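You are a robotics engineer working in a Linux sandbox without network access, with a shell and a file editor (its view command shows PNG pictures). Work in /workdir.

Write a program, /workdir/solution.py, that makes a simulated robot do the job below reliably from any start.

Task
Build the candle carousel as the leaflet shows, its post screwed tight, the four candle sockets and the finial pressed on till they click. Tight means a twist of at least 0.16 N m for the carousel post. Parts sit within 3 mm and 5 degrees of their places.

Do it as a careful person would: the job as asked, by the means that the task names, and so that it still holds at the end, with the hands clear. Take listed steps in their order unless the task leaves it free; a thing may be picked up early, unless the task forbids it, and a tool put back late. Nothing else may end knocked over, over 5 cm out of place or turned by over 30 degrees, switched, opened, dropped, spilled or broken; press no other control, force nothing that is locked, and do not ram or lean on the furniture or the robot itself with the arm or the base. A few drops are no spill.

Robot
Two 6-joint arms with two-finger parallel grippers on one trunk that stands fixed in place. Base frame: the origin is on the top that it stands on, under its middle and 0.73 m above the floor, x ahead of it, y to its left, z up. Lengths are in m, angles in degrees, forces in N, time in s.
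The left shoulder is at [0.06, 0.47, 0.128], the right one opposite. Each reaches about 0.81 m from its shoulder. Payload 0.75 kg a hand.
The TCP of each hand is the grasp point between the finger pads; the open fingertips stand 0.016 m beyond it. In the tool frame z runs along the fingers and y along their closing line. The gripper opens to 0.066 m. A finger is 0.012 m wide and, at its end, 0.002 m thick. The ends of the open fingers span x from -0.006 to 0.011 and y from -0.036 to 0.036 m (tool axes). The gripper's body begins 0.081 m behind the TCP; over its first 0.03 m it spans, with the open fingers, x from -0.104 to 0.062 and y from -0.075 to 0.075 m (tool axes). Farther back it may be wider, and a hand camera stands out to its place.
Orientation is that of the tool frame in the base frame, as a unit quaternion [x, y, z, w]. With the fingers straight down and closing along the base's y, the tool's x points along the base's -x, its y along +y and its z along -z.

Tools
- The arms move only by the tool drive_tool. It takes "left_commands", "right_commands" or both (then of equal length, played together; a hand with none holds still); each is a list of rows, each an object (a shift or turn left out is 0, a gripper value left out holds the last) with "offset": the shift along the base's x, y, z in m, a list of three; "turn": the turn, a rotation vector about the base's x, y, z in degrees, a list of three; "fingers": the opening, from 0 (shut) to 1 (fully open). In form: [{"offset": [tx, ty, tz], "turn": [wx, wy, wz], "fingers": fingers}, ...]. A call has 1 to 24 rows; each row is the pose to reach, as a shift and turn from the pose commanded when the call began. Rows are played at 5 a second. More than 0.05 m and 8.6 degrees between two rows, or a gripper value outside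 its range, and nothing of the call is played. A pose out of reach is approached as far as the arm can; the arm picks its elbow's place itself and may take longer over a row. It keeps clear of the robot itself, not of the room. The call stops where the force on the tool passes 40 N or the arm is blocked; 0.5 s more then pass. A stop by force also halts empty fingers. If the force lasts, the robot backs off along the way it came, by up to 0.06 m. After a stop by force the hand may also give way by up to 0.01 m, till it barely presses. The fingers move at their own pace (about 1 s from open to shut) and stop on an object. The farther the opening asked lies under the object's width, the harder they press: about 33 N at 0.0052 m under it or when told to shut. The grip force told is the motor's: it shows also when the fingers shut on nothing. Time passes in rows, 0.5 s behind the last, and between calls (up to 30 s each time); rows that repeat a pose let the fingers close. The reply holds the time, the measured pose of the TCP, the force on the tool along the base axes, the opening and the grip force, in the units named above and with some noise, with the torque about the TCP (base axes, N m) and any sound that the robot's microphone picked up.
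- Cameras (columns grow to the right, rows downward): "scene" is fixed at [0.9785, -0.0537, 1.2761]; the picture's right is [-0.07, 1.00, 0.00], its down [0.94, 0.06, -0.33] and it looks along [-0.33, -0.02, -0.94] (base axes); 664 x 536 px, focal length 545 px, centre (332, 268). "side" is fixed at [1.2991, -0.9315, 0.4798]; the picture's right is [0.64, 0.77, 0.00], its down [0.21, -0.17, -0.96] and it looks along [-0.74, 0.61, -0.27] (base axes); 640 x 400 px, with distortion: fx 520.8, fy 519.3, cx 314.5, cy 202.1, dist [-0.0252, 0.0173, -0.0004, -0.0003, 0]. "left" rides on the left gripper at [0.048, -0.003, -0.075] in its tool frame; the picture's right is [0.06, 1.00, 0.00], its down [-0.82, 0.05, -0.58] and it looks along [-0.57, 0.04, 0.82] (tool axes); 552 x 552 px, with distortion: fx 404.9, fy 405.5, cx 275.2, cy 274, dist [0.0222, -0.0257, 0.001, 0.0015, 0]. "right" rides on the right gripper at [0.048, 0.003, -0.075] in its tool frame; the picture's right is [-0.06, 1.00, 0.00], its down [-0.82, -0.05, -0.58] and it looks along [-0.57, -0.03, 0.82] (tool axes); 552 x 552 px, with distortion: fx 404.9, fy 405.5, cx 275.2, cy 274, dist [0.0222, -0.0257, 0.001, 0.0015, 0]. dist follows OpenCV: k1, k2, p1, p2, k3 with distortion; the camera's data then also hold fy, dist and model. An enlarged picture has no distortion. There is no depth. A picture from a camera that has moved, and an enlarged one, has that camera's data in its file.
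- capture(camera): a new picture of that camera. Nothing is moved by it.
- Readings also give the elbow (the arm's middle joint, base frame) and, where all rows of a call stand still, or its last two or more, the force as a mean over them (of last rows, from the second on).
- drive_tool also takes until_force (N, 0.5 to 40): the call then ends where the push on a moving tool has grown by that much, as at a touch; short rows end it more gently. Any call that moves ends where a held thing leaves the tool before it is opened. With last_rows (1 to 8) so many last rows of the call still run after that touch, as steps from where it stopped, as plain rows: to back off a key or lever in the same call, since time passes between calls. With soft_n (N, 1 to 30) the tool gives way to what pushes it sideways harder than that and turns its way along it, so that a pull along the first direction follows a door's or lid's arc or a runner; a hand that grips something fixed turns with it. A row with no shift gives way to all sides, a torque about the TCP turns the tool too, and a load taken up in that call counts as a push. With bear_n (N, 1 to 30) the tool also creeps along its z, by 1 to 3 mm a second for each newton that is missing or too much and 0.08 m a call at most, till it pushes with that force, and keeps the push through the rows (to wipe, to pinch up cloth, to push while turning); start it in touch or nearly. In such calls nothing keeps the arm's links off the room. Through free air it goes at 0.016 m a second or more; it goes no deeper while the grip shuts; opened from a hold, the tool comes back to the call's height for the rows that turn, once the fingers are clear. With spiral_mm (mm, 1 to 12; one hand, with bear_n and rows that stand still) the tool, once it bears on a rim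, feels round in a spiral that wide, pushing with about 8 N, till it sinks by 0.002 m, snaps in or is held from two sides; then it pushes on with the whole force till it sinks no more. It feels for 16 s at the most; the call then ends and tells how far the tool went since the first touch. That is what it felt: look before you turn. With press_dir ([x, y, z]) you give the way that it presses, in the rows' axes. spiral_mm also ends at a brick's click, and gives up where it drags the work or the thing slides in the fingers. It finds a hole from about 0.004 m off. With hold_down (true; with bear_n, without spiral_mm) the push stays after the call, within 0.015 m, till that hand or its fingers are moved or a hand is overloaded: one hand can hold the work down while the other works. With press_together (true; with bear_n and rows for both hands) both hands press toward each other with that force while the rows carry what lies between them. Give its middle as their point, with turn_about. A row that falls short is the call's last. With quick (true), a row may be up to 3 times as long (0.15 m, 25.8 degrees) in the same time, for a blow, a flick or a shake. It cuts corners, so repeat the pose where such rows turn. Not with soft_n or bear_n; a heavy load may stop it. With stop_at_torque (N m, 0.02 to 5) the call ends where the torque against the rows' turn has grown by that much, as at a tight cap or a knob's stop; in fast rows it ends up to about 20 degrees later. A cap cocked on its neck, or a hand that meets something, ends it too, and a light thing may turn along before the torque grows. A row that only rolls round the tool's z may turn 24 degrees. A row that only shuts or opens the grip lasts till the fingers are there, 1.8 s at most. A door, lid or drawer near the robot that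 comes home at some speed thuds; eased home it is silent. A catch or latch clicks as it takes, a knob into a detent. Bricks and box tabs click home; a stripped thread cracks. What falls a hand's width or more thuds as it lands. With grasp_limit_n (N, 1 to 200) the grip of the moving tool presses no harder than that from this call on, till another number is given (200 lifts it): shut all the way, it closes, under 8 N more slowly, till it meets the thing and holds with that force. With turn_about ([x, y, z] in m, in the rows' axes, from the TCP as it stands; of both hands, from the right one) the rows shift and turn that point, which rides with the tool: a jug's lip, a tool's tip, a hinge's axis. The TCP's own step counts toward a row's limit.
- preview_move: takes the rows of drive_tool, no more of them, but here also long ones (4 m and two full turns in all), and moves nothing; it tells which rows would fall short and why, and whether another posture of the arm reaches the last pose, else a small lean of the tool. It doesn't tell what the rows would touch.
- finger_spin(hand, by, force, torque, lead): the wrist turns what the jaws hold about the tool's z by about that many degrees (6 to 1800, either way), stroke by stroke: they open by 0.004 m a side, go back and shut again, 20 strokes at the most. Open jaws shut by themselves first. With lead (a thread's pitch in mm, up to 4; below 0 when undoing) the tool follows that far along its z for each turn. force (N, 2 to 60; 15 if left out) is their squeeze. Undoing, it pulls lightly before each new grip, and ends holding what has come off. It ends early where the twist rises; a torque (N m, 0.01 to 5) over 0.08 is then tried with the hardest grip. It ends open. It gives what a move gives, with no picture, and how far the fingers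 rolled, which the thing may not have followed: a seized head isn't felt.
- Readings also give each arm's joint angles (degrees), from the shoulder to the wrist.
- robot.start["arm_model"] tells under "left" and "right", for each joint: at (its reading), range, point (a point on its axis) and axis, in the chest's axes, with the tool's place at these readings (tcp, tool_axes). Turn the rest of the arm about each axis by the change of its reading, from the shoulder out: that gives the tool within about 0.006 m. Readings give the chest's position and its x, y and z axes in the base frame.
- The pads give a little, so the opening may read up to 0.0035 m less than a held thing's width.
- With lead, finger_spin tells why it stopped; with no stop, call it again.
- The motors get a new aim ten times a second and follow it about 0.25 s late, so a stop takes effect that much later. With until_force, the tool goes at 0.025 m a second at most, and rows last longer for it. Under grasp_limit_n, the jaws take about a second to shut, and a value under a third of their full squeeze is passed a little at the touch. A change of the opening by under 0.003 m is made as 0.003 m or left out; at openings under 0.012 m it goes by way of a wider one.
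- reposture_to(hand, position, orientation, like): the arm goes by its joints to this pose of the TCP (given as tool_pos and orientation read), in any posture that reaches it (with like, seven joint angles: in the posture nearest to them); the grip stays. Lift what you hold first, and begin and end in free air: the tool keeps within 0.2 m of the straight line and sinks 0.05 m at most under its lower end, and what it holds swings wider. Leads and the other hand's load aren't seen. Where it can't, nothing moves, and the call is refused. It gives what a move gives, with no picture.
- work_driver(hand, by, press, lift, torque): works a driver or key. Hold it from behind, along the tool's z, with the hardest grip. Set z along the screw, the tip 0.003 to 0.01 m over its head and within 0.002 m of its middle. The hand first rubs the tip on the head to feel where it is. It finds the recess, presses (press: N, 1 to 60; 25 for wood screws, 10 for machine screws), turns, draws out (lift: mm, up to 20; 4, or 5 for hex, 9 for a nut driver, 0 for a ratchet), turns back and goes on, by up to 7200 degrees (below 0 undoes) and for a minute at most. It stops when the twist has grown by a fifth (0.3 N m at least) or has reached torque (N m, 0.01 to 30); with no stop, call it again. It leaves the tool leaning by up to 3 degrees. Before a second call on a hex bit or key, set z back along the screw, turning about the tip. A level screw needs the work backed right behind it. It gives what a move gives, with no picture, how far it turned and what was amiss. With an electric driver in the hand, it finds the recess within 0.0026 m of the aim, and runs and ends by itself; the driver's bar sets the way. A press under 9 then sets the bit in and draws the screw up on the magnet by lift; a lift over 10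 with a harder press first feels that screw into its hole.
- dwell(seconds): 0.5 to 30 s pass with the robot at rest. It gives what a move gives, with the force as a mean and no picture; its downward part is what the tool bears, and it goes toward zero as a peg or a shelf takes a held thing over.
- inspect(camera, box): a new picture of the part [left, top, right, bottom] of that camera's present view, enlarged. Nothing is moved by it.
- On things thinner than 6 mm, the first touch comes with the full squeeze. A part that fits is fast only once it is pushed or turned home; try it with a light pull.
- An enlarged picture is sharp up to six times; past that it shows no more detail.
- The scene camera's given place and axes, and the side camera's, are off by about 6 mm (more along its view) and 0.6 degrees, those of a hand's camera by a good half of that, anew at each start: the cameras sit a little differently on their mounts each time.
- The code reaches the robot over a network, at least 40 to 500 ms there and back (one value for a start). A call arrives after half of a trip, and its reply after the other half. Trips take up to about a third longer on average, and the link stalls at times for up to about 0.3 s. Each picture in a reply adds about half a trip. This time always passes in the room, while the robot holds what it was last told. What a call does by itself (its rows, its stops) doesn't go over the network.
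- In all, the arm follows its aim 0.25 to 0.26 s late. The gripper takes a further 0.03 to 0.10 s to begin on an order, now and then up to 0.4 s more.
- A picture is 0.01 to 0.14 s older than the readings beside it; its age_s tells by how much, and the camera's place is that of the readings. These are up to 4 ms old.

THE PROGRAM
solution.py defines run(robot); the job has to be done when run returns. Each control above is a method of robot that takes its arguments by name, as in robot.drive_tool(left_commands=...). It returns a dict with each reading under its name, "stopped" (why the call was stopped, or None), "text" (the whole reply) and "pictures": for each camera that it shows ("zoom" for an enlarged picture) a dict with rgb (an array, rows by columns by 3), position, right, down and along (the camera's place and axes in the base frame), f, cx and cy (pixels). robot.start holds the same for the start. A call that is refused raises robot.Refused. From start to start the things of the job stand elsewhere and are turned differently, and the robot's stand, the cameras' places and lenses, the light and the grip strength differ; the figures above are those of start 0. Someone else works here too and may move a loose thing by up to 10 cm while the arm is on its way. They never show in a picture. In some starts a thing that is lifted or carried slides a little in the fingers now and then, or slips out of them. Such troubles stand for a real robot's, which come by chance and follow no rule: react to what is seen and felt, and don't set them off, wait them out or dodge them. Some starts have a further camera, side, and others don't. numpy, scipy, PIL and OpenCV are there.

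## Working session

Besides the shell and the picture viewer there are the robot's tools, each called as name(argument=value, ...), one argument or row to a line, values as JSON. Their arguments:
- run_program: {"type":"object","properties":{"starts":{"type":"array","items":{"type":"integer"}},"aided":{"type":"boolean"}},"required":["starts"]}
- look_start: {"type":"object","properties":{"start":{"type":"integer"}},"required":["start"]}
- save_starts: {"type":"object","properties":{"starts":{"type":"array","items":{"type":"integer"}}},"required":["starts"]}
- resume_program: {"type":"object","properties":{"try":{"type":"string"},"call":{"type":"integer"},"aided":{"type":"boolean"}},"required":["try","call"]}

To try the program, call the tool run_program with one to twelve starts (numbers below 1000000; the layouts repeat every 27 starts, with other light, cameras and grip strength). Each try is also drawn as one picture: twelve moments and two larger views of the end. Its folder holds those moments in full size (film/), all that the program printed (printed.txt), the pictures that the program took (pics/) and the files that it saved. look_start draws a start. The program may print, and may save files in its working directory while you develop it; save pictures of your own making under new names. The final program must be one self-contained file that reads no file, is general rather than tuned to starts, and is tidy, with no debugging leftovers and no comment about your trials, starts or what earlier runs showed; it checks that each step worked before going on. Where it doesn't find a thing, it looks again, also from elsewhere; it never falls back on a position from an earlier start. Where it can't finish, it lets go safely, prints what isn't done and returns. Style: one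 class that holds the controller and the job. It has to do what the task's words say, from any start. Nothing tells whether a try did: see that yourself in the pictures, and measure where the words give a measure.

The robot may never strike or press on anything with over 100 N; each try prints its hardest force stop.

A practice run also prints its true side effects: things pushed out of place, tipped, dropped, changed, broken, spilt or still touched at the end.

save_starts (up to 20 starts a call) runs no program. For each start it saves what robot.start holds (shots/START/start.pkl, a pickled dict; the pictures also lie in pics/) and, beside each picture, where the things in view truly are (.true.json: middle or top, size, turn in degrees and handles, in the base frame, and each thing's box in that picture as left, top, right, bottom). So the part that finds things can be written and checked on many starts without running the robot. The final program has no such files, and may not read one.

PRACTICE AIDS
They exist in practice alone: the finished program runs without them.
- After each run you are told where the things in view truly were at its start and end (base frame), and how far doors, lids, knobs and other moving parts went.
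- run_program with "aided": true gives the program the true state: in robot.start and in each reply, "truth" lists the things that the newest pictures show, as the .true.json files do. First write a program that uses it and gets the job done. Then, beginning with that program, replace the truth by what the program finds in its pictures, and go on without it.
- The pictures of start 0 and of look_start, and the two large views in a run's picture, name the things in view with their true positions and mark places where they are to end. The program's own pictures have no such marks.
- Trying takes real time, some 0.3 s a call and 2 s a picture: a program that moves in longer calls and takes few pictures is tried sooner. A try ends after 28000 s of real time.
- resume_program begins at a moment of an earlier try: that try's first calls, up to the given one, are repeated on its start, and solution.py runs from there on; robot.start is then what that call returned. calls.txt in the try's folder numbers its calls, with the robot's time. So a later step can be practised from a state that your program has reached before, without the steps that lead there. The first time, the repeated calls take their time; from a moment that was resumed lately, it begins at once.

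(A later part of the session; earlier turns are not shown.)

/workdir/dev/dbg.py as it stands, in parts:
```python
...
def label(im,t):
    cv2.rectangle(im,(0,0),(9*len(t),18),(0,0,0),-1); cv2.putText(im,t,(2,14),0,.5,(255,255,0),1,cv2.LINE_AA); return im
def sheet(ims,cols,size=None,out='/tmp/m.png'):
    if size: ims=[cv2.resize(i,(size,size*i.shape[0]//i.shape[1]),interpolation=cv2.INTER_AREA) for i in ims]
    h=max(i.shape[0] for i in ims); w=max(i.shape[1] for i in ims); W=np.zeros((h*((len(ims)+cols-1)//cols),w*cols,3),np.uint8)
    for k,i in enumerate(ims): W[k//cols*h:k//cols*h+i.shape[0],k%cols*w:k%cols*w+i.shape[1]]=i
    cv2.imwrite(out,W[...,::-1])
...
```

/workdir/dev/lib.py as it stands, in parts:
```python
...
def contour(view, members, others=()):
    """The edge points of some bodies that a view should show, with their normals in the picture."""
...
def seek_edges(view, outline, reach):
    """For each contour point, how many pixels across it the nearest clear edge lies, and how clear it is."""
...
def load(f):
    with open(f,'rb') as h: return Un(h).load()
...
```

```bash
cd /workdir/dev; sed -n 1,22p p2.py; cat p5.py; cat sm.sh lg.sh; ls runs | tail -14; free -m; df -h /workdir | tail -1
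```

```text
def make_shape(name, solids, blocks=(), deck=False, **facts):
    """Solids are what a camera sees; the cloud and the convex blocks serve to avoid collisions."""
    return Record(name=name, solids=solids, cloud=np.vstack([surface(solid, 4 * MM) for solid in solids]),
                  blocks=[block(points) for points in blocks], height=max(np.vstack(s.pieces)[:, 2].max() for s in solids),
                  area=np.pi * solids[0].corners[:, 0].max() ** 2, margin=0.0, deck=deck, **facts)


def pegs(radius, height, circle, angles, level):
    return [lathe((radius + 0.3, 0), (radius, 0), (radius, height - 1), (radius - 1, height), (0, height),
                  at=polar(circle, angle * DEG, level)) for angle in angles]


def blade(angle):
    outline = [(10, 3.1), (72.5, 13.0), (76.5, 12.3), (79.2, 9.8), (80, 6.5)]
    points = [(x, side * y, z) for x, y in outline for side in (-1, 1) for z in (-1, 1)]
    return block(apply(frame(about_z(angle * DEG) @ spin([28 * DEG, 0, 0]), UP * 8.0), points))


# period: the turn after which a part looks the same; tilts: the ways it can rest, upright first and lying second;
# grip: height and width of the place to hold; deck: things may rest on its first solid.
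BASE = make_shape("base", [lathe((0, 0), (95, 0), (98, 3.7), (98, 11.2), (95, 16), (0, 16)),
                           *pegs(4, 7, 78, (45, 135, 225, 315), 16), *pegs(2.9, 10, 0, [0], 16)],


# ---------------------------------------------------------------------------- planning

FAR = 0.04
STAND_OFF = 0.05
LIFT = 0.03
HOVER = 0.012
EMPTY = 1.5 * MM
PATIENCE = 10
GAPE = 9 * MM
REGRASP = 3.0


def make_room(bodies, ground):
    """What an arm has to keep clear of."""
    points = np.vstack([ground.rim, *(apply(body.pose, body.shape.cloud) for body in bodies)])
    points = points[points[:, 2] > 2 * MM]
    return Record(bodies=bodies, points=points, squares=(points ** 2).sum(1), ground=ground)


def slack(room, bodies, least=FAR):
    """How much more room than they need some bodies have, up to a limit."""
    for body in bodies:
        for solid in body.shape.blocks:
            corners, centre = apply(body.pose, solid.vertices), apply(body.pose, solid.centre)
            reach = solid.radius + max(least, 0) + body.shape.margin
            near = room.points[room.squares - room.points @ (2 * centre) < reach ** 2 - centre @ centre]
            gap = (corners[:, 2] - room.ground.height[cells(corners)]).min() + 1.5 * MM
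            if len(near):
                normals = body.pose[:3, :3] @ solid.planes[:, :3].T
                gap = min(gap, (normals.T @ near.T + (solid.planes[:, 3] - body.pose[:3, 3] @ normals)[:, None]).max(0).min())
            least = min(least, gap - body.shape.margin)
    return least


def awkwardness(joints):
    """A cost for a posture: the elbow and the wrist should be bent, and the forearm not twisted."""
    _, _, elbow, twist, wrist, roll = joints / DEG
    return (max(0, 55 - elbow) / 20) ** 2 + (max(0, 32 - wrist) / 16) ** 2 + (twist / 70) ** 2 + (roll / 160) ** 2


def grasp(height, lean, point=PAD):
    """The pose of the tool on a part, with a point of the fingers at a height on its axis and leaning off it."""
    axes = pointing(0, lean * DEG)
    return frame(axes, UP * height - axes @ point)


def squared(pose):
    """The pose turned about its z axis till its y axis is level."""
    axis = pose[:3, 2]
    return frame(about_z(bearing(axis)) @ about_y(angle_between(axis, UP)), pose[:3, 3])


def backed_off(tool, distance):
    return shifted(tool, -distance * tool[:3, 2])


def best_hold(side, grip, body, opening, rise, room, skews=(0,)):
    """The best way for an arm to have a grip on a body, to come and go, and to raise it; None if there is none."""
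    pose, ways, best = squared(body.pose), [], None
    upright = abs(pose[2, 2]) > np.cos(30 * DEG)
    grip = frame(about_z(np.pi / 2 - bearing(grip[:3, 1]))) @ grip
    for turn, skew in itertools.product(*((range(0, 360, 12), [0]) if upright else ((0, -10, 10, 180, 170, 190), skews))):
        tool = pose @ frame(about_z(turn * DEG)) @ grip
        tool = nudged(tool @ frame(position=PAD), [0, 0, 0, 0, 0, skew * DEG]) @ frame(position=-PAD)
        joints = backward(side, tool) if tool[2, 2] < -np.cos(67 * DEG) else None
        if joints is not None:
            ways.append((awkwardness(joints) + 2 * (1 + tool[2, 2]) ** 2 + 20 * tool[2, 1] ** 2 + abs(skew) / 4, tool, joints))
    for cost, tool, joints in sorted(ways, key=lambda way: way[0]):
        if best and cost > best.cost:
            break
        others = [backed_off(tool, STAND_OFF), backed_off(tool, STAND_OFF / 3), shifted(tool, UP * rise)]
        postures = [joints] + [backward(side, other) for other in others]
        least = 4 * MM if all(angles is not None for angles in postures) else 0
        for angles in postures:
            if least > 0:
                least = slack(room, limbs(side, angles, opening), least)
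        if least > 0:
            cost += ((4 * MM - least) / (3 * MM)) ** 2 + awkwardness(postures[-1]) / 3
            if not best or cost < best.cost:
                best = Record(side=side, body=body, grip=grip, tool=tool, cost=cost)
    return best


def all_holds(body, rise, room, choices=None, skews=(0,)):
    """The best hold on a body for each arm and lean that has one."""
    choices = itertools.product(SHOULDERS, range(-175, 180, 5)) if choices is None else choices
    height, width = body.shape.grip
    found = {(side, lean): best_hold(side, grasp(height, lean), body, width + GAPE, rise, room, skews) for side, lean in choices}
    return {choice: hold for choice, hold in found.items() if hold}


def best_carry(start, goal):
    """The cost, first hold and goal of the cheapest way to carry a part straight from one place to another."""
    plans = [(hold.cost + goal.holds[side, lean].cost + (lean < 10), hold, goal)
             for (side, lean), hold in start.holds.items() if (side, lean) in goal.holds]
    return min(plans, key=lambda plan: plan[0], default=(np.inf, None, None))


def find_sweeps(hub, grips, opening, room, enough):
    """The ways to swing a hand clockwise round the axis of a hub; wide and easy ones have more merit."""
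    sweeps = []
    for side, grip in itertools.product(SHOULDERS, grips):
        run = []
        for angle in bearing(SHOULDERS[side] - hub[:3, 3]) + np.arange(-180, 362, 3) * DEG:
            tool = hub @ frame(about_z(angle)) @ grip
            joints, before = backward(side, tool), backward(side, backed_off(tool, 0.03))
            if (joints is not None and before is not None and awkwardness(joints) < 2.5
                    and (not run or np.abs(joints - run[-1][1]).max() < 15 * DEG)
                    and slack(room, limbs(side, joints, opening), 2 * MM) > 0):
                run.append((angle, joints))
                continue
            while len(run) > 1 and run[-1][0] - run[0][0] > enough:
                run.pop(0 if awkwardness(run[0][1]) > awkwardness(run[-1][1]) else -1)
            if len(run) > 7:
                angles, postures = zip(*run)
                merit = np.ptp(angles) / enough - 0.1 * np.mean([awkwardness(joints) for joints in postures])
                sweeps.append(Record(side=side, grip=grip, opening=opening, start=angles[-1], end=angles[0],
                                     postures=postures, merit=merit))
            run = []
    return sweeps


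def best_brace(sweep, base, bodies, ground):
    """The best way for the other arm to press its shut fingertips on the base during a sweep, or None."""
    side = next(side for side in SHOULDERS if side != sweep.side)
    crowd = [body for joints in (*sweep.postures[::5], sweep.postures[-1]) for body in limbs(sweep.side, joints, sweep.opening)]
    room = make_room([*bodies, *crowd], ground)
    spots = [Body(BASE, frame(position=polar(radius, angle * DEG, 16 * MM)), base)
             for radius in (0.055, 0.083) for angle in range(0, 360, 15)]
    holds = [best_hold(side, grasp(6 * MM, lean, TIP), spot, 0.0, 0.03, room) for spot in spots for lean in (20, 35, 50)]
    return min(filter(None, holds), key=lambda hold: hold.cost, default=None)


def posture(side, tool):
    """The joint angles for a pose close to one that was planned."""
    joints = backward(side, tool, 9 * DEG)
    if joints is None:
        raise Setback("a place is out of reach")
    return joints


def lifted(side, joints, height):
    """The posture with the tool raised to a height, drawn in toward the shoulder as far as needed."""
    tool = forward(side, joints)
    for pull in np.arange(0, 0.25, 0.01):
        raised = backward(side, shifted(tool, polar(-pull, joints[0], max(0, height - tool[2, 3]))), 3 * DEG)
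        if raised is not None:
            return raised
    return joints


def straight(side, start, end):
    """Postures that take the tool along a straight line."""
    change = difference(end, start)
    count = int(max(norm(change[:3]) / 0.01, norm(change[3:]) / (4 * DEG))) + 1
    return [posture(side, nudged(start, change * (k + 1) / count)) for k in range(count)]


def spaced(side, route, pace, turn=5 * DEG):
    """Postures along a route, evenly spaced so that no step of the tool is longer than a pace or a turn."""
    fine = np.vstack([np.linspace(a, b, int(np.abs(b - a).max() / (3 * DEG)) + 1, endpoint=False)
                      for a, b in zip(route, route[1:])] + [route[-1]])
    poses = [forward(side, joints) for joints in fine]
    steps = [difference(b, a) for a, b in zip(poses, poses[1:])]
    marks = np.cumsum([0] + [max(norm(step[:3]) / pace, norm(step[3:]) / turn, 1e-9) for step in steps])
    return np.array([np.interp(np.linspace(0, marks[-1], int(marks[-1]) + 2), marks, column) for column in fine.T]).T


def find_route(side, start, end, slack_at, wanted):
    """The lowest way from one posture to another that keeps the wanted distance from things."""
    best = (-np.inf, None)
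    ends = [(forward(side, joints)[:3, 3], slack_at(joints)) for joints in (start, end)]
    for height in (0.0, 0.12, 0.16, 0.2, 0.24, 0.28, 0.33, 0.38):
        route = [start, lifted(side, start, height), lifted(side, end, height), end]
        spare = FAR
        for joints in spaced(side, route, 0.015):
            place = forward(side, joints)[:3, 3]
            needed = min(wanted, *(free - 1 * MM + 0.1 * norm(place - point) for point, free in ends))
            free = slack_at(joints)
            spare = min(spare, free - needed if free > min(0, needed) else free - wanted - FAR)
            if spare < best[0]:
                break
        best = max(best, (spare, route), key=lambda entry: entry[0])
        if spare >= 0:
            break
    if best[0] < -wanted - FAR:
        raise Setback("there is no free way for the arm")
    return best[1][1:]

#!/bin/bash
# sm.sh RUN [pattern]: the notable lines of the logs of a run
for d in /workdir/runs/$1_start*; do echo "== $(basename $d) $(tail -1 $d/log.txt | cut -c1-14)"; grep -E "${2:-SETBACK|FINAL|Traceback|Error}" $d/log.txt | sed 's/; the commanded pose is now the measured one//' | cut -c1-${W:-150}; done
lg () 
{ 
    awk -F'[][ ]' -v a=$2 -v b=$3 '$2>=a && $2<=b' runs/$1/log.txt | sed 's/; the commanded.*//' | cut -c1-${W:-175}
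}
lg "$@"
031_start9
032_start8
033_start13
033_start31
033_start32
033_start33
033_start34
033_start36
033_start37
033_start38
033_start39
033_start41
033_start42
033_start43
               total        used        free      shared  buff/cache   available
Mem:            3984         314        3730          13         126        3669
Swap:              0           0           0
/dev/vda        252G   11G   71G  13% /
```

```bash
cd /workdir/dev; ./sm.sh 033; for a in "38 520 560" "41 905 935" "41 1385 1410" "42 1090 1115" "42 1470 1490"; do set -- $a; echo "-- $1"; ./lg.sh 033_start$1 $2 $3; done
```

```text
== 033_start13 [1428 4862s] F
[154 992s] SETBACK the socket is not where it was
[236 1207s] SETBACK the socket has not clicked home
[1428 4862s] FINAL so1/0 ca1/0 so1/0 ca1/0 so1/0 ca1/0 so1/0 ca1/0 po0/0 tu2/0 fi2/0 fi1/0 fi1/0 wh1/0 fi0/0 twist 0.26
== 033_start31 [1454 4404s] F
[1372 4125s] SETBACK the finial is not where it was
[1454 4404s] FINAL so1/0 ca1/0 so1/0 ca1/0 so1/0 ca1/0 so1/1 ca1/1 po0/0 tu1/0 fi1/0 fi1/0 fi1/0 wh0/0 fi0/0 twist 0.28
== 033_start32 [1422 5304s] F
[224 1175s] SETBACK the socket has not clicked home
[332 1480s] SETBACK the socket is not where it was
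[377 1631s] SETBACK the socket does not sit right
[1422 5304s] FINAL so1/0 ca1/0 so0/0 ca0/0 so0/0 ca0/0 so1/0 ca1/0 po0/0 tu2/0 fi2/0 fi1/0 fi2/0 wh1/0 fi0/0 twist 0.18
== 033_start33 [22 56s]   bas
== 033_start34 [36 74s]   bas
== 033_start36 [21 53s]   bas
== 033_start37 [1360 4833s] F
[910 3451s] SETBACK the figure cannot be put there as it is held
[1360 4833s] FINAL so1/0 ca1/0 so1/0 ca1/0 so1/0 ca1/0 so1/0 ca1/0 po0/0 tu1/0 fi1/0 fi0/0 fi1/0 wh1/0 fi0/0 twist 0.20
== 033_start38 [1438 5015s] F
[296 1302s] SETBACK the right arm was stopped in row 9 (right hand): the held thing left the tool
[316 1359s] SETBACK the right arm was stopped in row 16 (right hand): the held thing left the tool
[547 2169s] SETBACK the left arm does not get to its aim
[1438 5015s] FINAL so1/0 ca1/0 so1/0 ca1/0 so1/0 ca1/0 so1/0 ca1/0 po0/0 tu1/0 fi1/0 fi1/0 fi1/0 wh0/0 fi0/0 twist 0.19
== 033_start39 [1464 4679s] F
[160 942s] SETBACK the socket has not clicked home
[350 1330s] SETBACK the socket has not clicked home
[814 2920s] SETBACK the left arm was stopped in row 7 (left hand): the held thing left the tool
[1464 4679s] FINAL so1/0 ca1/0 so1/0 ca1/0 so1/0 ca1/0 so0/0 ca0/0 po0/0 tu1/0 fi1/0 fi1/0 fi1/0 wh0/0 fi0/0 twist 0.26
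== 033_start41 [1559 5862s] F
[929 3669s] SETBACK the left arm does not get to its aim
[1406 5305s] SETBACK the left arm does not get to its aim
[1559 5862s] FINAL so1/0 ca0/1 so0/0 ca0/0 so0/0 ca0/0 so0/0 ca0/0 po0/0 tu1/0 fi2/0 fi1/0 fi1/0 wh0/0 fi0/0 twist 0.22
== 033_start42 [1758 5932s] F
[367 1502s] SETBACK the socket has not clicked home
[423 1676s] SETBACK the socket cannot be put there as it is held
[557 2028s] SETBACK the socket has not clicked home
[1020 3660s] SETBACK the figure cannot be put there as it is held
[1111 3940s] SETBACK the right arm does not get to its aim
[1399 4826s] SETBACK the candle does not go onto its seat
[1487 5084s] SETBACK the right arm does not get to its aim
[1758 5932s] FINAL so0/0 ca0/0 so0/1 ca0/1 so1/0 ca1/0 so1/0 ca0/0 po0/0 tu1/0 fi0/0 fi1/0 fi1/0 wh1/0 fi0/0 twist 0.19
== 033_start43 [17 32s]   bas
-- 38
[520 2048s]   m55 tool 1.2mm 0.1d | base 0.1mm 0.0d m0.89 vs(4.6 3.7 -0.2 t0/0 y1) | post 0.4mm 0.1d m0.89 vs(5.3 3.7 -0.3 t1/0)
[533 2110s]   stroke [0.03] h3.0 [-22.0, -21.0]
[534 2112s]   m56 tool 0.5mm 0.0d | base 0.0mm 0.2d m0.91 vs(4.6 3.7 -0.2 t0/0 y0) | post 0.3mm 0.0d m0.87 vs(5.2 3.6 0.4 t1/0)
[541 2152s]   stroke [-0.15] h2.6 [-22.0, -144.0]
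[542 2154s]   m57 tool 0.3mm 0.0d | base 0.1mm 0.0d m0.90 vs(4.5 2.7 -0.2 t0/0 y0) | post 0.4mm 0.1d m0.88 vs(5.3 2.7 -0.0 t1/0)
[547 2169s] SETBACK the left arm does not get to its aim
[553 2192s] SURVEY c553 done 4
[555 2196s]   base 1.7mm 0.2d m0.82  vs(3.3 3.9 -0.0 t0/0 y0) pics 2 lost [] unseen [] short []
[560 2213s]   m58 tool 0.7mm 0.3d | base 0.2mm 0.1d m0.87 vs(3.4 3.9 0.1 t0/0 y0) | post 0.2mm 0.9d m0.80 vs(3.3 3.6 0.3 t0/0)
[560 2213s]   sits [0.1 2.2 0.1]
-- 41
[918 3638s]   lowered 16 calls [  1.1   1.2 112.2  -0.2  -0.2   0. ]
[920 3643s]   m88 tool 1.6mm 0.4d | base 0.3mm 0.0d m0.85 vs(-0.7 -3.9 0.9 t0/0 y-1) | turn 3.4mm 1.8d m0.53 vs(3.1 -6.8 7.9 t2/0 y-7)
[924 3656s]   m89 tool 0.6mm 0.1d | base 0.0mm 0.0d m0.85 vs(-0.7 -3.9 0.9 t0/0 y-1) | turn 0.8mm 0.8d m0.61 vs(1.0 -6.0 6.3 t2/0 y-8)
[929 3669s] SETBACK the left arm does not get to its aim
[932 3680s]   grip [ 0.  -0.   0.6 -0.2 -0.5 -0.4] w16.0 G28 m0.61  vs(-1.7 -4.2 -0.0 t0/0 y-8)
-- 41
[1386 5250s]   m143 tool 0.2mm 0.0d | whee 0.2mm 0.1d m0.81 vs(1.2 -4.0 0.4 t0/0 y-1)
[1393 5265s]   grip [ 0.2  0.2  0.8 -0.4  0.  -0.2] w25.0 G28 m0.85  vs(1.7 -5.6 0.0 t0/0 y-1)
[1396 5277s]   grip [ 0.1 -0.  -0.3  0.1 -0.1  0. ] w25.0 G28 m0.81  vs(-0.4 -4.6 0.2 t0/0 y-1)
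[1400 5288s]   m144 tool 1.9mm 0.2d | base 0.1mm 0.0d m0.82 vs(-1.2 -4.0 0.1 t0/0 y0) | whee 1.8mm 0.1d m0.83 vs(-1.5 -3.8 1.1 t0/0 y-1)
[1406 5305s] SETBACK the left arm does not get to its aim
[1410 5323s]   grip [ 0.   0.   0.2 -0.1 -0.   0. ] w25.0 G29 m0.85  vs(1.1 -3.7 -0.5 t0/0 y-1)
-- 42
[1091 3879s]   m105 tool 0.1mm 0.0d | figu 0.1mm 0.3d m0.78 vs(-4.4 -0.7 0.7 t1/0)
[1098 3894s]   grip [-0.4 -0.1 -0.8 -0.1  1.7  0.2] w16.8 G26 m0.80  vs(-4.5 0.0 0.3 t3/0)
[1103 3918s]   grip [-0.1 -0.1 -0.3  0.2 -2.5 -0.2] w16.8 G27 m0.75  vs(-2.3 0.8 -0.6 t3/0)
[1106 3926s]   m106 tool 1.1mm 0.5d | turn 0.1mm 0.4d m0.73 vs(-2.8 -0.3 -0.2 t0/0 y0) | figu 1.3mm 0.7d m0.68 vs(-3.4 -0.9 0.1 t1/0)
[1111 3940s] SETBACK the right arm does not get to its aim
[1114 3952s]   grip [-0.2 -0.1  0.3  0.   0.2 -0.1] w16.8 G27 m0.74  vs(-2.8 0.7 0.4 t0/0)
-- 42
[1471 5039s]   m153 tool 0.2mm 0.0d | cand 0.2mm 0.4d m0.85 vs(-3.0 -0.2 1.1 t1/0)
[1478 5054s]   grip [ 0.3 -0.1 -0.9 -0.1  0.4  0. ] w12.6 G26 m0.88  vs(-4.1 -0.6 1.9 t0/0)
[1481 5063s]   grip [ 0.1  0.1  0.  -0.1  0.2  0. ] w12.6 G26 m0.82  vs(-3.0 0.4 0.3 t0/0)
[1487 5084s] SETBACK the right arm does not get to its aim
```

```bash
cd /workdir/dev; ls runs/033_start41 | grep -v pkl; sed -n 1400,1408p runs/033_start41/calls.txt | cut -c1-400; echo; sed -n 1106,1113p runs/033_start42/calls.txt | cut -c1-400; echo; sed -n 1481,1489p runs/033_start42/calls.txt | cut -c1-400
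```

```text
calls.txt
film
film.png
log.txt
pics
printed.txt
solution.py
1400 2973.0 s inspect
1401 2975.8 s drive_tool
1402 2977.7 s drive_tool
1403 2979.6 s drive_tool
1404 2981.4 s drive_tool
1405 2983.4 s drive_tool
1406 2984.6 s drive_tool
1407 2990.8 s drive_tool
1408 2994.1 s drive_tool

1106 2280.4 s inspect
1107 2282.9 s drive_tool
1108 2284.7 s drive_tool
1109 2286.4 s drive_tool
1110 2288.2 s drive_tool
1111 2289.3 s drive_tool
1112 2294.9 s drive_tool
1113 2295.3 s capture

1481 2936.0 s inspect
1482 2938.3 s drive_tool
1483 2940.0 s drive_tool
1484 2941.9 s drive_tool
1485 2943.7 s drive_tool
1486 2945.5 s drive_tool
1487 2947.7 s drive_tool
1488 2949.6 s drive_tool
1489 2952.9 s drive_tool
```

```bash
cd /workdir/dev; for s in 13 31 32 37 38 39 41 42; do echo "== $s"; awk '/CHOOSE turntable/{f=1} /CHOOSE figure/{f=0} f' runs/033_start$s/log.txt | grep -v SURVEY | sed 's/| base \S* \S* \S* vs(\(\S* \S* \S*\)[^|]*/| b(\1) /' | cut -c1-125 | head -16; done
```

```text
== 13
[771 2917s] CHOOSE turntable left lean30 c0.0 [649. 344.  11.]  -> seat [469.  70.  30.] 
[774 2924s]   m77 tool 0.1mm 0.0d | turn 2.1mm 0.3d m0.92 vs(-3.2 6.6 -1.0 t0/0 y1)
[776 2927s]   m78 tool 0.3mm 0.1d | turn 0.3mm 0.1d m0.89 vs(-3.0 6.6 -1.0 t0/0 y1)
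[781 2937s]   grip [-0.5 -0.  -0.2 -0.   0.1 -0.2] w17.0 G33 m0.66  vs(-2.6 6.4 -0.8 t0/0 y0)
[784 2948s]   grip [ 0.1 -0.  -0.2  0.1 -0.1  0.2] w17.0 G33 m0.70  vs(0.4 5.2 -0.2 t0/0 y1)
[787 2956s]   m79 tool 1.8mm 0.2d | b(-0.5 5.2 -0.0) | turn 1.8mm 0.1d m0.72 vs(0.1 4.3 1.9 t0/0 y0)
[791 2963s]   m80 tool 0.9mm 0.1d | b(-0.5 5.2 -0.0) | turn 0.9mm 0.1d m0.71 vs(0.0 4.4 2.5 t0/0 y1)
[848 3129s]   lowered 54 calls [-0.  -0.   2.8 -0.2 -0.3 -0.1]
[850 3133s]   m81 tool 2.8mm 0.1d | b(-0.3 4.8 0.1) | turn 3.1mm 3.0d m0.72 vs(-0.5 4.8 -0.3 t0/0 y0)
[855 3144s]   m82 tool 0.3mm 0.0d | b(-0.4 4.8 -0.1) | turn 0.4mm 0.3d m0.71 vs(-0.7 4.5 -0.5 t0/0 y0)
[855 3144s]   sits [0.3 0.1 0. ]
[859 3155s]   base 0.1mm 0.1d m0.85  vs(-0.3 4.8 -0.0 t0/0 y1) pics 2 lost [] unseen [] short []
== 31
[837 2766s] CHOOSE turntable left lean25 c0.0 [649. 334.  10.]  -> seat [445.  75.  30.] 
[840 2774s]   m84 tool 0.1mm 0.0d | turn 1.0mm 0.2d m0.88 vs(-0.1 -2.6 -0.9 t0/0 y-0)
[842 2777s]   m85 tool 0.1mm 0.0d | turn 0.1mm 0.2d m0.89 vs(-0.0 -2.7 -0.9 t0/0 y-0)
[847 2785s]   grip [ 0.5 -0.1 -0.6 -0.2  0.3 -0.1] w17.0 G28 m0.70  vs(-0.6 -1.8 -0.9 t0/0 y-0)
[850 2795s]   grip [ 0.  -0.  -0.1 -0.1 -0.2 -0.1] w17.0 G28 m0.69  vs(-1.4 -1.0 0.5 t0/0 y-1)
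[854 2803s]   m86 tool 1.7mm 0.3d | b(-2.0 -0.9 0.1) | turn 1.5mm 0.4d m0.70 vs(-0.7 -1.2 1.7 t0/0 y0)
[859 2813s]   m87 tool 0.6mm 0.1d | b(-2.0 -0.9 0.1) | turn 0.6mm 0.1d m0.69 vs(-0.7 -1.3 1.5 t0/0 y-0)
[917 2964s]   lowered 57 calls [ 1.9  2.8  1.8 -0.1 -0.3  0.4]
[919 2967s]   m88 tool 2.0mm 0.2d | b(-1.7 -1.2 0.2) | turn 2.4mm 4.4d m0.71 vs(0.0 -1.4 0.2 t1/0 y0)
[924 2977s]   m89 tool 1.7mm 0.6d | b(-1.7 -1.2 0.3) | turn 1.3mm 0.6d m0.70 vs(-1.2 -1.2 -0.2 t0/0 y-0)
[924 2977s]   sits [0.4 0.  0.1]
[928 2987s]   base 0.3mm 0.1d m0.87  vs(-1.8 -1.2 -0.0 t0/0 y-0) pics 2 lost [] unseen [] short []
== 32
[776 3201s] CHOOSE turntable left lean40 c0.2 [638. 257.  10.]  -> seat [471. -26.  30.] 
[779 3208s]   m75 tool 0.1mm 0.0d | turn 2.6mm 0.4d m0.86 vs(6.3 -8.0 -0.7 t0/0 y-0)
[781 3211s]   m76 tool 0.2mm 0.0d | turn 0.2mm 0.4d m0.83 vs(6.8 -8.1 -0.8 t0/0 y-0)
[790 3229s]   grip [ 0.5 -0.6 -3.  -0.1 -0.5 -0. ] w15.9 G32 m0.63  vs(5.0 -7.2 0.5 t0/0 y8)
[793 3241s]   grip [-0.3  0.1  0.8 -0.1 -0.1 -0.1] w15.9 G32 m0.61  vs(0.2 -5.6 0.5 t0/0 y7)
[796 3250s]   m77 tool 2.5mm 0.6d | b(0.7 -5.8 0.0) | turn 2.7mm 0.3d m0.64 vs(1.7 -5.4 2.2 t0/0 y7)
[800 3259s]   m78 tool 1.2mm 0.3d | b(0.7 -5.8 0.0) | turn 1.3mm 0.2d m0.61 vs(2.1 -5.4 3.8 t0/0 y7)
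[857 3435s]   lowered 53 calls [ 0.2  0.1  3.4 -0.4 -0.3  0. ]
[859 3439s]   m79 tool 3.1mm 0.5d | b(1.4 -5.5 0.3) | turn 3.3mm 1.1d m0.68 vs(1.4 -5.9 -0.1 t0/0 y8)
[864 3450s]   m80 tool 0.2mm 0.0d | b(1.3 -5.5 0.3) | turn 0.5mm 8.4d m0.74 vs(1.1 -5.9 -0.0 t0/0 y-0)
[864 3450s]   sits [0.6 0.1 0. ]
[868 3462s]   base 0.4mm 0.2d m0.88  vs(1.3 -5.5 -0.0 t0/0 y-0) pics 2 lost [] unseen [] short []
== 37
[754 3027s] CHOOSE turntable left lean25 c0.0 [635. 338.  11.]  -> seat [447.  74.  30.] 
[757 3034s]   m82 tool 0.2mm 0.0d | turn 2.7mm 0.4d m0.90 vs(-2.6 7.5 -2.1 t0/0 y1)
[759 3037s]   m83 tool 0.3mm 0.1d | turn 0.3mm 0.1d m0.91 vs(-2.8 7.5 -2.1 t0/0 y1)
[766 3048s]   grip [-0.8 -0.1  0.4 -0.1 -0.2 -0. ] w15.9 G33 m0.68  vs(-2.0 8.4 -1.2 t0/0 y1)
[769 3062s]   grip [-0.  -0.   0.1  0.   0.2  0. ] w15.9 G33 m0.68  vs(0.5 6.4 -0.7 t0/0 y0)
[772 3069s]   m84 tool 1.4mm 0.6d | b(-0.9 5.7 -0.0) | turn 1.4mm 0.6d m0.69 vs(0.7 5.9 0.7 t1/0 y0)
[775 3074s]   m85 tool 0.6mm 0.2d | b(-0.9 5.6 -0.1) | turn 0.4mm 0.1d m0.71 vs(0.5 5.3 1.6 t0/0 y0)
[845 3313s]   lowered 69 calls [ 0.9  1.4  1.5 -0.1 -0.4  0.1]
[847 3317s]   m86 tool 2.8mm 0.3d | b(-0.7 6.2 0.0) | turn 3.9mm 0.9d m0.72 vs(0.5 5.3 0.5 t1/0 y0)
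[852 3328s]   m87 tool 2.2mm 0.7d | b(-0.7 6.2 0.1) | turn 1.3mm 0.5d m0.71 vs(-0.3 5.3 -0.4 t0/0 y0)
[852 3328s]   sits [0.5 0.  0. ]
[856 3338s]   base 0.2mm 0.1d m0.85  vs(-0.8 6.2 -0.0 t0/0 y1) pics 2 lost [] unseen [] short []
== 38
[742 3023s] CHOOSE turntable left lean40 c0.1 [654. 221.  10.]  -> seat [476. -13.  30.] 
[745 3030s]   m73 tool 0.1mm 0.0d | turn 2.8mm 0.8d m0.90 vs(1.6 5.7 -1.2 t0/0 y-0)
[747 3032s]   m74 tool 0.1mm 0.0d | turn 0.1mm 0.0d m0.89 vs(1.7 5.7 -1.2 t0/0 y-0)
[757 3047s]   grip [ 0.3  0.7  0.4  0.1 -0.4  0.3] w16.6 G30 m0.71  vs(1.9 6.1 -1.1 t0/0 y1)
[760 3057s]   grip [ 0.1 -0.1 -0.1  0.  -0.  -0.1] w16.6 G30 m0.66  vs(4.6 5.1 -2.2 t0/0 y-0)
[763 3063s]   m75 tool 2.8mm 0.2d | b(3.8 3.9 0.2) | turn 3.0mm 0.4d m0.68 vs(3.9 3.0 2.2 t1/0 y-0)
[769 3075s]   m76 tool 1.3mm 0.1d | b(3.8 3.9 0.3) | turn 1.3mm 0.1d m0.67 vs(4.4 2.8 3.3 t0/0 y0)
[798 3156s]   lowered 23 calls [-0.2  0.6 92.9 -0.1 -0.1 -0.1]
[800 3160s]   m77 tool 1.5mm 0.1d | b(3.8 4.9 -0.5) | turn 1.2mm 3.2d m0.57 vs(4.8 2.0 3.6 t1/0 y-12)
[803 3170s]   m78 tool 1.3mm 0.3d | b(4.0 4.7 0.6) | turn 0.3mm 0.6d m0.60 vs(4.0 2.5 2.3 t2/0 y-12)
[811 3185s]   m79 tool 0.9mm 0.2d | b(4.0 4.6 0.7) | turn 1.1mm 0.5d m0.59 vs(4.1 1.9 4.2 t0/0 y-11)
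[819 3201s]   m80 tool 0.9mm 0.1d | b(4.0 4.6 0.7) | turn 0.9mm 0.2d m0.59 vs(5.1 2.3 4.1 t0/0 y-11)
[884 3396s]   lowered 59 calls [-0.1  0.5  3.7 -0.3 -0.2  0.2]
[886 3399s]   m81 tool 4.9mm 0.4d | b(4.1 4.1 1.0) | turn 6.0mm 1.3d m0.61 vs(4.8 3.2 0.7 t1/0 y-11)
[891 3411s]   m82 tool 0.4mm 0.3d | b(3.9 4.2 0.6) | turn 0.3mm 11.1d m0.68 vs(4.6 3.3 0.4 t1/0 y-0)
[891 3411s]   sits [0.3 0.3 0.9]
== 39
[803 2896s] CHOOSE turntable left lean30 c0.0 [610. 304.  11.]  -> seat [457.  36.  30.] 
[806 2904s]   m78 tool 0.1mm 0.0d | turn 1.3mm 0.2d m0.86 vs(-3.3 4.5 -0.7 t0/0 y0)
[808 2907s]   m79 tool 0.1mm 0.0d | turn 0.1mm 0.1d m0.86 vs(-3.2 4.5 -0.7 t0/0 y0)
[813 2916s]   grip [ 0.4  0.2 -0.2  0.   0.2  0.2] w16.1 G26 m0.71  vs(-2.9 4.7 -0.1 t0/0 y-0)
[814 2920s]   !! stopped in row 7 (left hand): the held thing left the tool; the commanded pose is now the measured one None
[814 2920s] SETBACK the left arm was stopped in row 7 (left hand): the held thing left the tool; the commanded pose is now th
[818 2929s]   base 0.0mm 0.0d m0.87  vs(-0.8 3.3 -0.0 t0/0 y1) pics 3 lost [] unseen [] short [] +turn m0.70 vs(-2.9 3.3 0.0 
[818 2930s] CHOOSE turntable left lean35 c0.1 [626. 290.  11.]  -> seat [457.  36.  30.] 
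[821 2937s]   m80 tool 0.1mm 0.0d | turn 1.9mm 0.2d m0.90 vs(-3.4 4.8 -0.9 t0/0 y-0)
[824 2942s]   m81 tool 0.3mm 0.0d | turn 0.2mm 0.1d m0.84 vs(-3.3 4.6 -0.9 t0/0 y-0)
[834 2958s]   grip [ 1.2 -0.1 -0.3 -0.   0.2 -0.2] w16.1 G26 m0.71  vs(-3.3 5.4 -0.8 t0/0 y1)
[837 2968s]   grip [ 0.2  0.  -0.4 -0.2 -0.2 -0.1] w16.1 G26 m0.73  vs(-0.6 2.5 -1.2 t0/0 y-0)
[840 2974s]   m82 tool 1.5mm 0.3d | b(-0.8 3.3 0.0) | turn 1.5mm 0.2d m0.78 vs(-0.7 3.1 1.6 t0/0 y-0)
[845 2982s]   m83 tool 0.5mm 0.1d | b(-0.8 3.3 0.0) | turn 0.6mm 0.0d m0.76 vs(-0.8 3.0 2.1 t0/0 y0)
[916 3181s]   lowered 65 calls [-0.4  0.4  2.3 -0.2 -0.2  0.1]
[918 3184s]   m84 tool 2.3mm 0.3d | b(-1.0 2.6 0.1) | turn 2.6mm 0.3d m0.78 vs(-1.4 2.5 -0.3 t0/0 y-0)
== 41
[724 3028s] CHOOSE turntable left lean45 c0.7 [613. 204.  11.]  -> seat [465. -45.  30.] 
[727 3035s]   m72 tool 0.1mm 0.0d | turn 2.0mm 0.6d m0.81 vs(2.8 -5.6 -1.5 t1/0 y-1)
[729 3038s]   m73 tool 0.3mm 0.0d | turn 0.3mm 0.2d m0.84 vs(2.5 -5.7 -1.4 t0/0 y-1)
[739 3057s]   grip [-4.  -0.4 -1.8  0.5 -0.4  0.1] w16.4 G28 m0.66  vs(1.4 -5.0 0.3 t0/0 y-1)
[742 3067s]   grip [-0.2 -0.1  0.1 -0.5  0.3 -0.7] w16.4 G28 m0.63  vs(-0.1 -5.4 -0.3 t0/0 y-1)
[746 3077s]   m74 tool 2.0mm 0.2d | b(-1.2 -3.7 -0.0) | turn 2.0mm 0.2d m0.64 vs(-0.4 -4.9 1.9 t0/0 y-1)
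[753 3093s]   m75 tool 1.1mm 0.1d | b(-1.0 -3.6 0.1) | turn 1.2mm 0.3d m0.64 vs(0.2 -5.5 3.6 t0/0 y-1)
[776 3171s]   lowered 20 calls [ 0.2  0.5 93.7  0.1  0.   0.3]
[778 3177s]   m76 tool 0.6mm 0.1d | b(-1.3 -3.5 0.1) | turn 2.1mm 1.9d m0.61 vs(0.5 -4.9 3.6 t1/0 y-8)
[781 3188s]   m77 tool 0.3mm 0.2d | b(-1.3 -3.5 0.1) | turn 0.2mm 0.2d m0.59 vs(0.3 -5.6 3.9 t1/0 y-8)
[785 3197s]   m78 tool 0.7mm 0.1d | b(-1.2 -3.4 0.2) | turn 0.7mm 0.1d m0.61 vs(0.9 -5.6 4.5 t0/0 y-8)
[806 3274s]   lowered 21 calls [ 0.1  0.4 88.2 -0.1 -0.  -0. ]
[808 3280s]   m79 tool 1.0mm 0.1d | b(-1.6 -3.8 0.4) | turn 0.5mm 1.1d m0.62 vs(0.6 -5.6 4.3 t1/0 y-8)
[811 3293s]   m80 tool 2.1mm 0.4d | b(-1.5 -3.9 0.5) | turn 1.9mm 0.2d m0.61 vs(0.6 -5.8 6.1 t1/0 y-8)
[819 3315s]   m81 tool 1.1mm 0.2d | b(-1.6 -3.9 0.6) | turn 2.1mm 1.0d m0.65 vs(1.7 -5.4 7.3 t1/0 y-9)
[829 3343s]   lowered 4 calls [  0.3   0.6 133.3  -0.2  -0.    0.1]
== 42
[881 3331s] CHOOSE turntable left lean30 c0.0 [639. 351.  11.]  -> seat [454.  51.  30.] 
[884 3339s]   m83 tool 0.1mm 0.0d | turn 2.1mm 0.3d m0.85 vs(-3.5 0.4 0.3 t0/0 y0)
[886 3342s]   m84 tool 0.1mm 0.0d | turn 0.1mm 0.0d m0.87 vs(-3.5 0.5 0.2 t0/0 y0)
[893 3355s]   grip [-0.8  0.3  0.2  0.2 -0.3  0.2] w16.5 G26 m0.75  vs(-2.4 0.3 0.6 t0/0 y-0)
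[896 3364s]   grip [ 0.   0.  -0.2  0.   0.2  0.1] w16.5 G26 m0.74  vs(-1.6 0.1 0.9 t0/0 y-0)
[900 3371s]   m85 tool 1.3mm 0.2d | b(-2.9 -0.2 -0.0) | turn 1.4mm 0.1d m0.75 vs(-3.1 -0.7 1.2 t0/0 y-0)
[903 3376s]   m86 tool 0.3mm 0.1d | b(-2.9 -0.2 -0.0) | turn 0.3mm 0.2d m0.74 vs(-3.6 -0.4 0.8 t0/0 y-0)
[948 3490s]   lowered 45 calls [-0.1  0.4  1.2 -0.1 -0.1  0. ]
[950 3494s]   m87 tool 1.0mm 0.2d | b(-2.7 -0.4 0.0) | turn 1.0mm 0.2d m0.71 vs(-3.0 -1.0 -0.3 t0/0 y8)
[955 3506s]   m88 tool 0.7mm 0.1d | b(-2.8 -0.4 -0.3) | turn 0.7mm 8.0d m0.73 vs(-3.3 -1.1 -0.6 t0/0 y-0)
[955 3506s]   sits [0.5 0.1 0.1]
[959 3516s]   base 0.3mm 0.2d m0.88  vs(-2.8 -0.3 -0.0 t0/0 y0) pics 2 lost [] unseen [] short []
```

```bash
cd /workdir/dev; cat vm.py t_sw.py; python vm.py 033_start41 81
```

```text
import sys
from lib import *
from dbg import draw,sheet,label
# vm.py RUN k[:view[:body[:z_mm[:half_mm]]]] .. : crops of the measurements with contours (RUN may also come as RUN/k)
run=sys.argv[1]; ims=[]; N=int(os.environ.get('N',400))
for a in sys.argv[2:]:
    r=run
    if '/' in a: r,a=a.split('/')
    f=a.split(':'); k,vi,bi,Z,half=[float(x) for x in f]+[0,0,-1,15,35][len(f):]
    m=load(f'runs/{r}/m%03d.pkl'%k); v=m['views'][int(vi)]
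    v.image=v.image.astype(np.float32); b=m['bodies'][int(bi)]; P=apply(b.pose,UP*Z*MM); u=project(v,P); z=N/(2*half*MM*pixels_per_metre(v,P))
    A=np.array([[z,0,N/2-z*u[0]],[0,z,N/2-z*u[1]]]); im=cv2.warpAffine(np.clip(255*(v.image/255)**.7,0,255).astype(np.uint8),A,(N,N),flags=cv2.INTER_CUBIC)
    if not os.environ.get('RAW'):
      for b in m['bodies']:
        for p in contour(v,[b],m['bodies']+m['others']).pixels: cv2.circle(im,tuple(np.round((p*z+A[:,2])*16).astype(int)),10,(0,255,255),-1,cv2.LINE_AA,4)
    ims.append(label(im,a))
sheet(ims,int(os.environ.get('C',3)))
import sys,glob,collections
import lib
from lib import *
# repeat the fits of measure() three times from the true pose; error against the truth for several swells
rng=np.random.default_rng(0); out=collections.defaultdict(list); SW=[1e-4,.2,.4,.8]
for r in sys.argv[1:]:
    r='runs/033_start'+r; off=None
    for f in sorted(glob.glob(r+'/m*.pkl')):
        m=load(f); T=truth_bodies(m['truth']); B=m['bodies']
        tr=lambda b:min([t for t in T if t.shape is b.shape],key=lambda t:norm(middle_of(t)-middle_of(b)),default=None)
        for b in B:
            if b.shape is BASE and tr(b) and abs((middle_of(b)-middle_of(tr(b)))[2])<.0004: off=middle_of(b)-middle_of(tr(b))
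        b=B[-1]; t=tr(b)
        if off is None or t is None or b.shape is BASE or not standing(t): continue
        if rng.random()>{'socket':.15,'candle':.2,'figure':.25,'post':.25}.get(b.shape.name,1): continue
        z=.0295 if b.shape is CANDLE else b.shape.height/2; c=apply(t.pose,UP*z)+off
        if norm(c-apply(b.pose,UP*z))>.012: continue
        V=m['views']; P=[v.pose for v in V]; A=[a.pose for a in B]
        for v in V: v.image=v.image.astype(np.float32)
        row=[]
        for sw in SW:
            lib.SWELL=sw
            for v,p in zip(V,P): v.pose=p; v.doubt=FIXED
            V[0].doubt=doubt(1,1,.25,.25)
            for a,p in zip(B,A): a.pose=p; a.doubt=STEADY
            b.pose=frame(A[-1][:3,:3],c-A[-1][:3,2]*z); b.doubt=HELD
            for k in range(2): fit(V,B,m['others'])
            e=(apply(b.pose,UP*z)-c)/MM; row.append([norm(e[:2]),e[2],b.match])
        out[b.shape.name,len(V),len(B)].append(row)
for k in sorted(out):
    a=np.array(out[k]); print('%-22s'%(k,),'%3d'%len(a),' | '.join('lat %.2f z %+.2f(%.2f) m%.2f'%(np.sqrt((a[:,i,0]**2).mean()),a[:,i,1].mean(),a[:,i,1].std(),a[:,i,2].mean()) for i in range(len(SW))))
```

View /tmp/m.png

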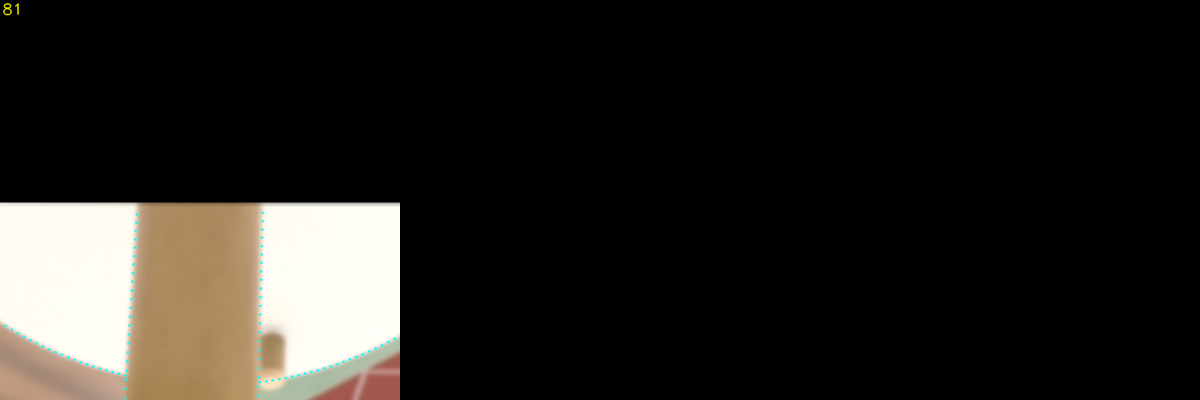

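```bash
cd /workdir/dev; cat > vw.py <<'E'
import sys
from lib import *
from dbg import sheet,label
run=sys.argv[1]; ims=[]
for k in sys.argv[2:]:
    m=load(f'runs/{run}/m%03d.pkl'%int(k))
    for v in m['views']:
        im=v.image.copy(); v.image=v.image.astype(np.float32); z=600/im.shape[1]
        im=cv2.resize(im,None,fx=z,fy=z,interpolation=cv2.INTER_CUBIC)
        for b in m['bodies']:
            o=contour(v,[b],m['bodies']+m['others']); off,cl=seek_edges(v,o,2.0)
            for p,c in zip(o.pixels,cl): cv2.circle(im,tuple(np.round(((p+.5)*z-.5)*16).astype(int)),14,(0,255,255) if c>.05 else (255,0,0),-1,cv2.LINE_AA,4)
        out=np.zeros((600,600,3),np.uint8); out[:im.shape[0]]=im[:600]; ims.append(label(out,k))
sheet(ims,2)
E
python vw.py 033_start41 74 81
```

```text
Traceback (most recent call last):
  File "/workdir/dev/vw.py", line 11, in <module>
    o=contour(v,[b],m['bodies']+m['others']); off,cl=seek_edges(v,o,2.0)
                                                     ~~~~~~~~~~^^^^^^^^^
  File "/workdir/dev/lib.py", line 511, in seek_edges
    profiles = profiles + cv2.remap(image, places, None, cv2.INTER_LINEAR, borderMode=cv2.BORDER_REPLICATE) / 3
                          ~~~~~~~~~^^^^^^^^^^^^^^^^^^^^^^^^^^^^^^^^^^^^^^^^^^^^^^^^^^^^^^^^^^^^^^^^^^^^^^^^
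cv2.error: OpenCV(4.12.0) /io/opencv/modules/imgproc/src/imgwarp.cpp:1703: error: (-215:Assertion failed) !_map1.empty() in function 'remap'
```

View /tmp/m.png

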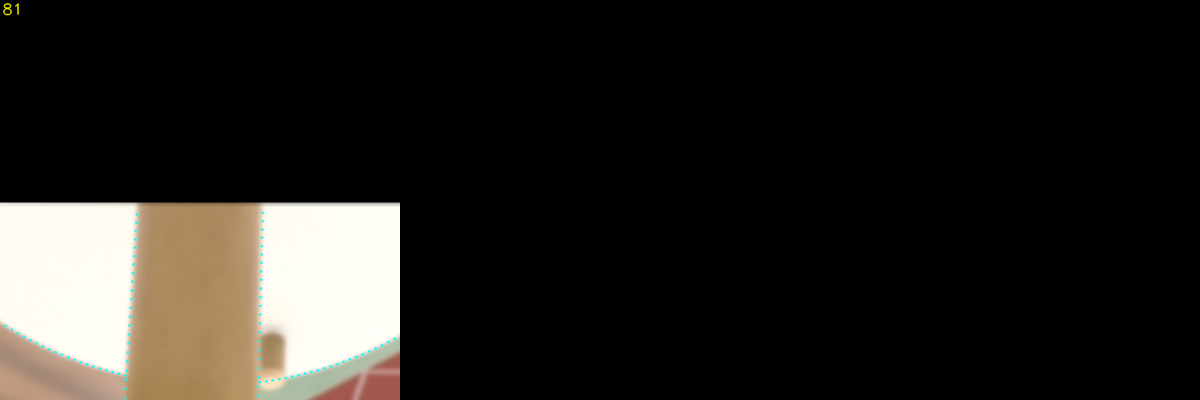

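```bash
cd /workdir/dev; sed -i 's/; off,cl=seek_edges(v,o,2.0)/\n            if not len(o.pixels): continue\n            off,cl=seek_edges(v,o,2.0)/' vw.py; python vw.py 033_start41 74 81
```

```text
(no output)
```

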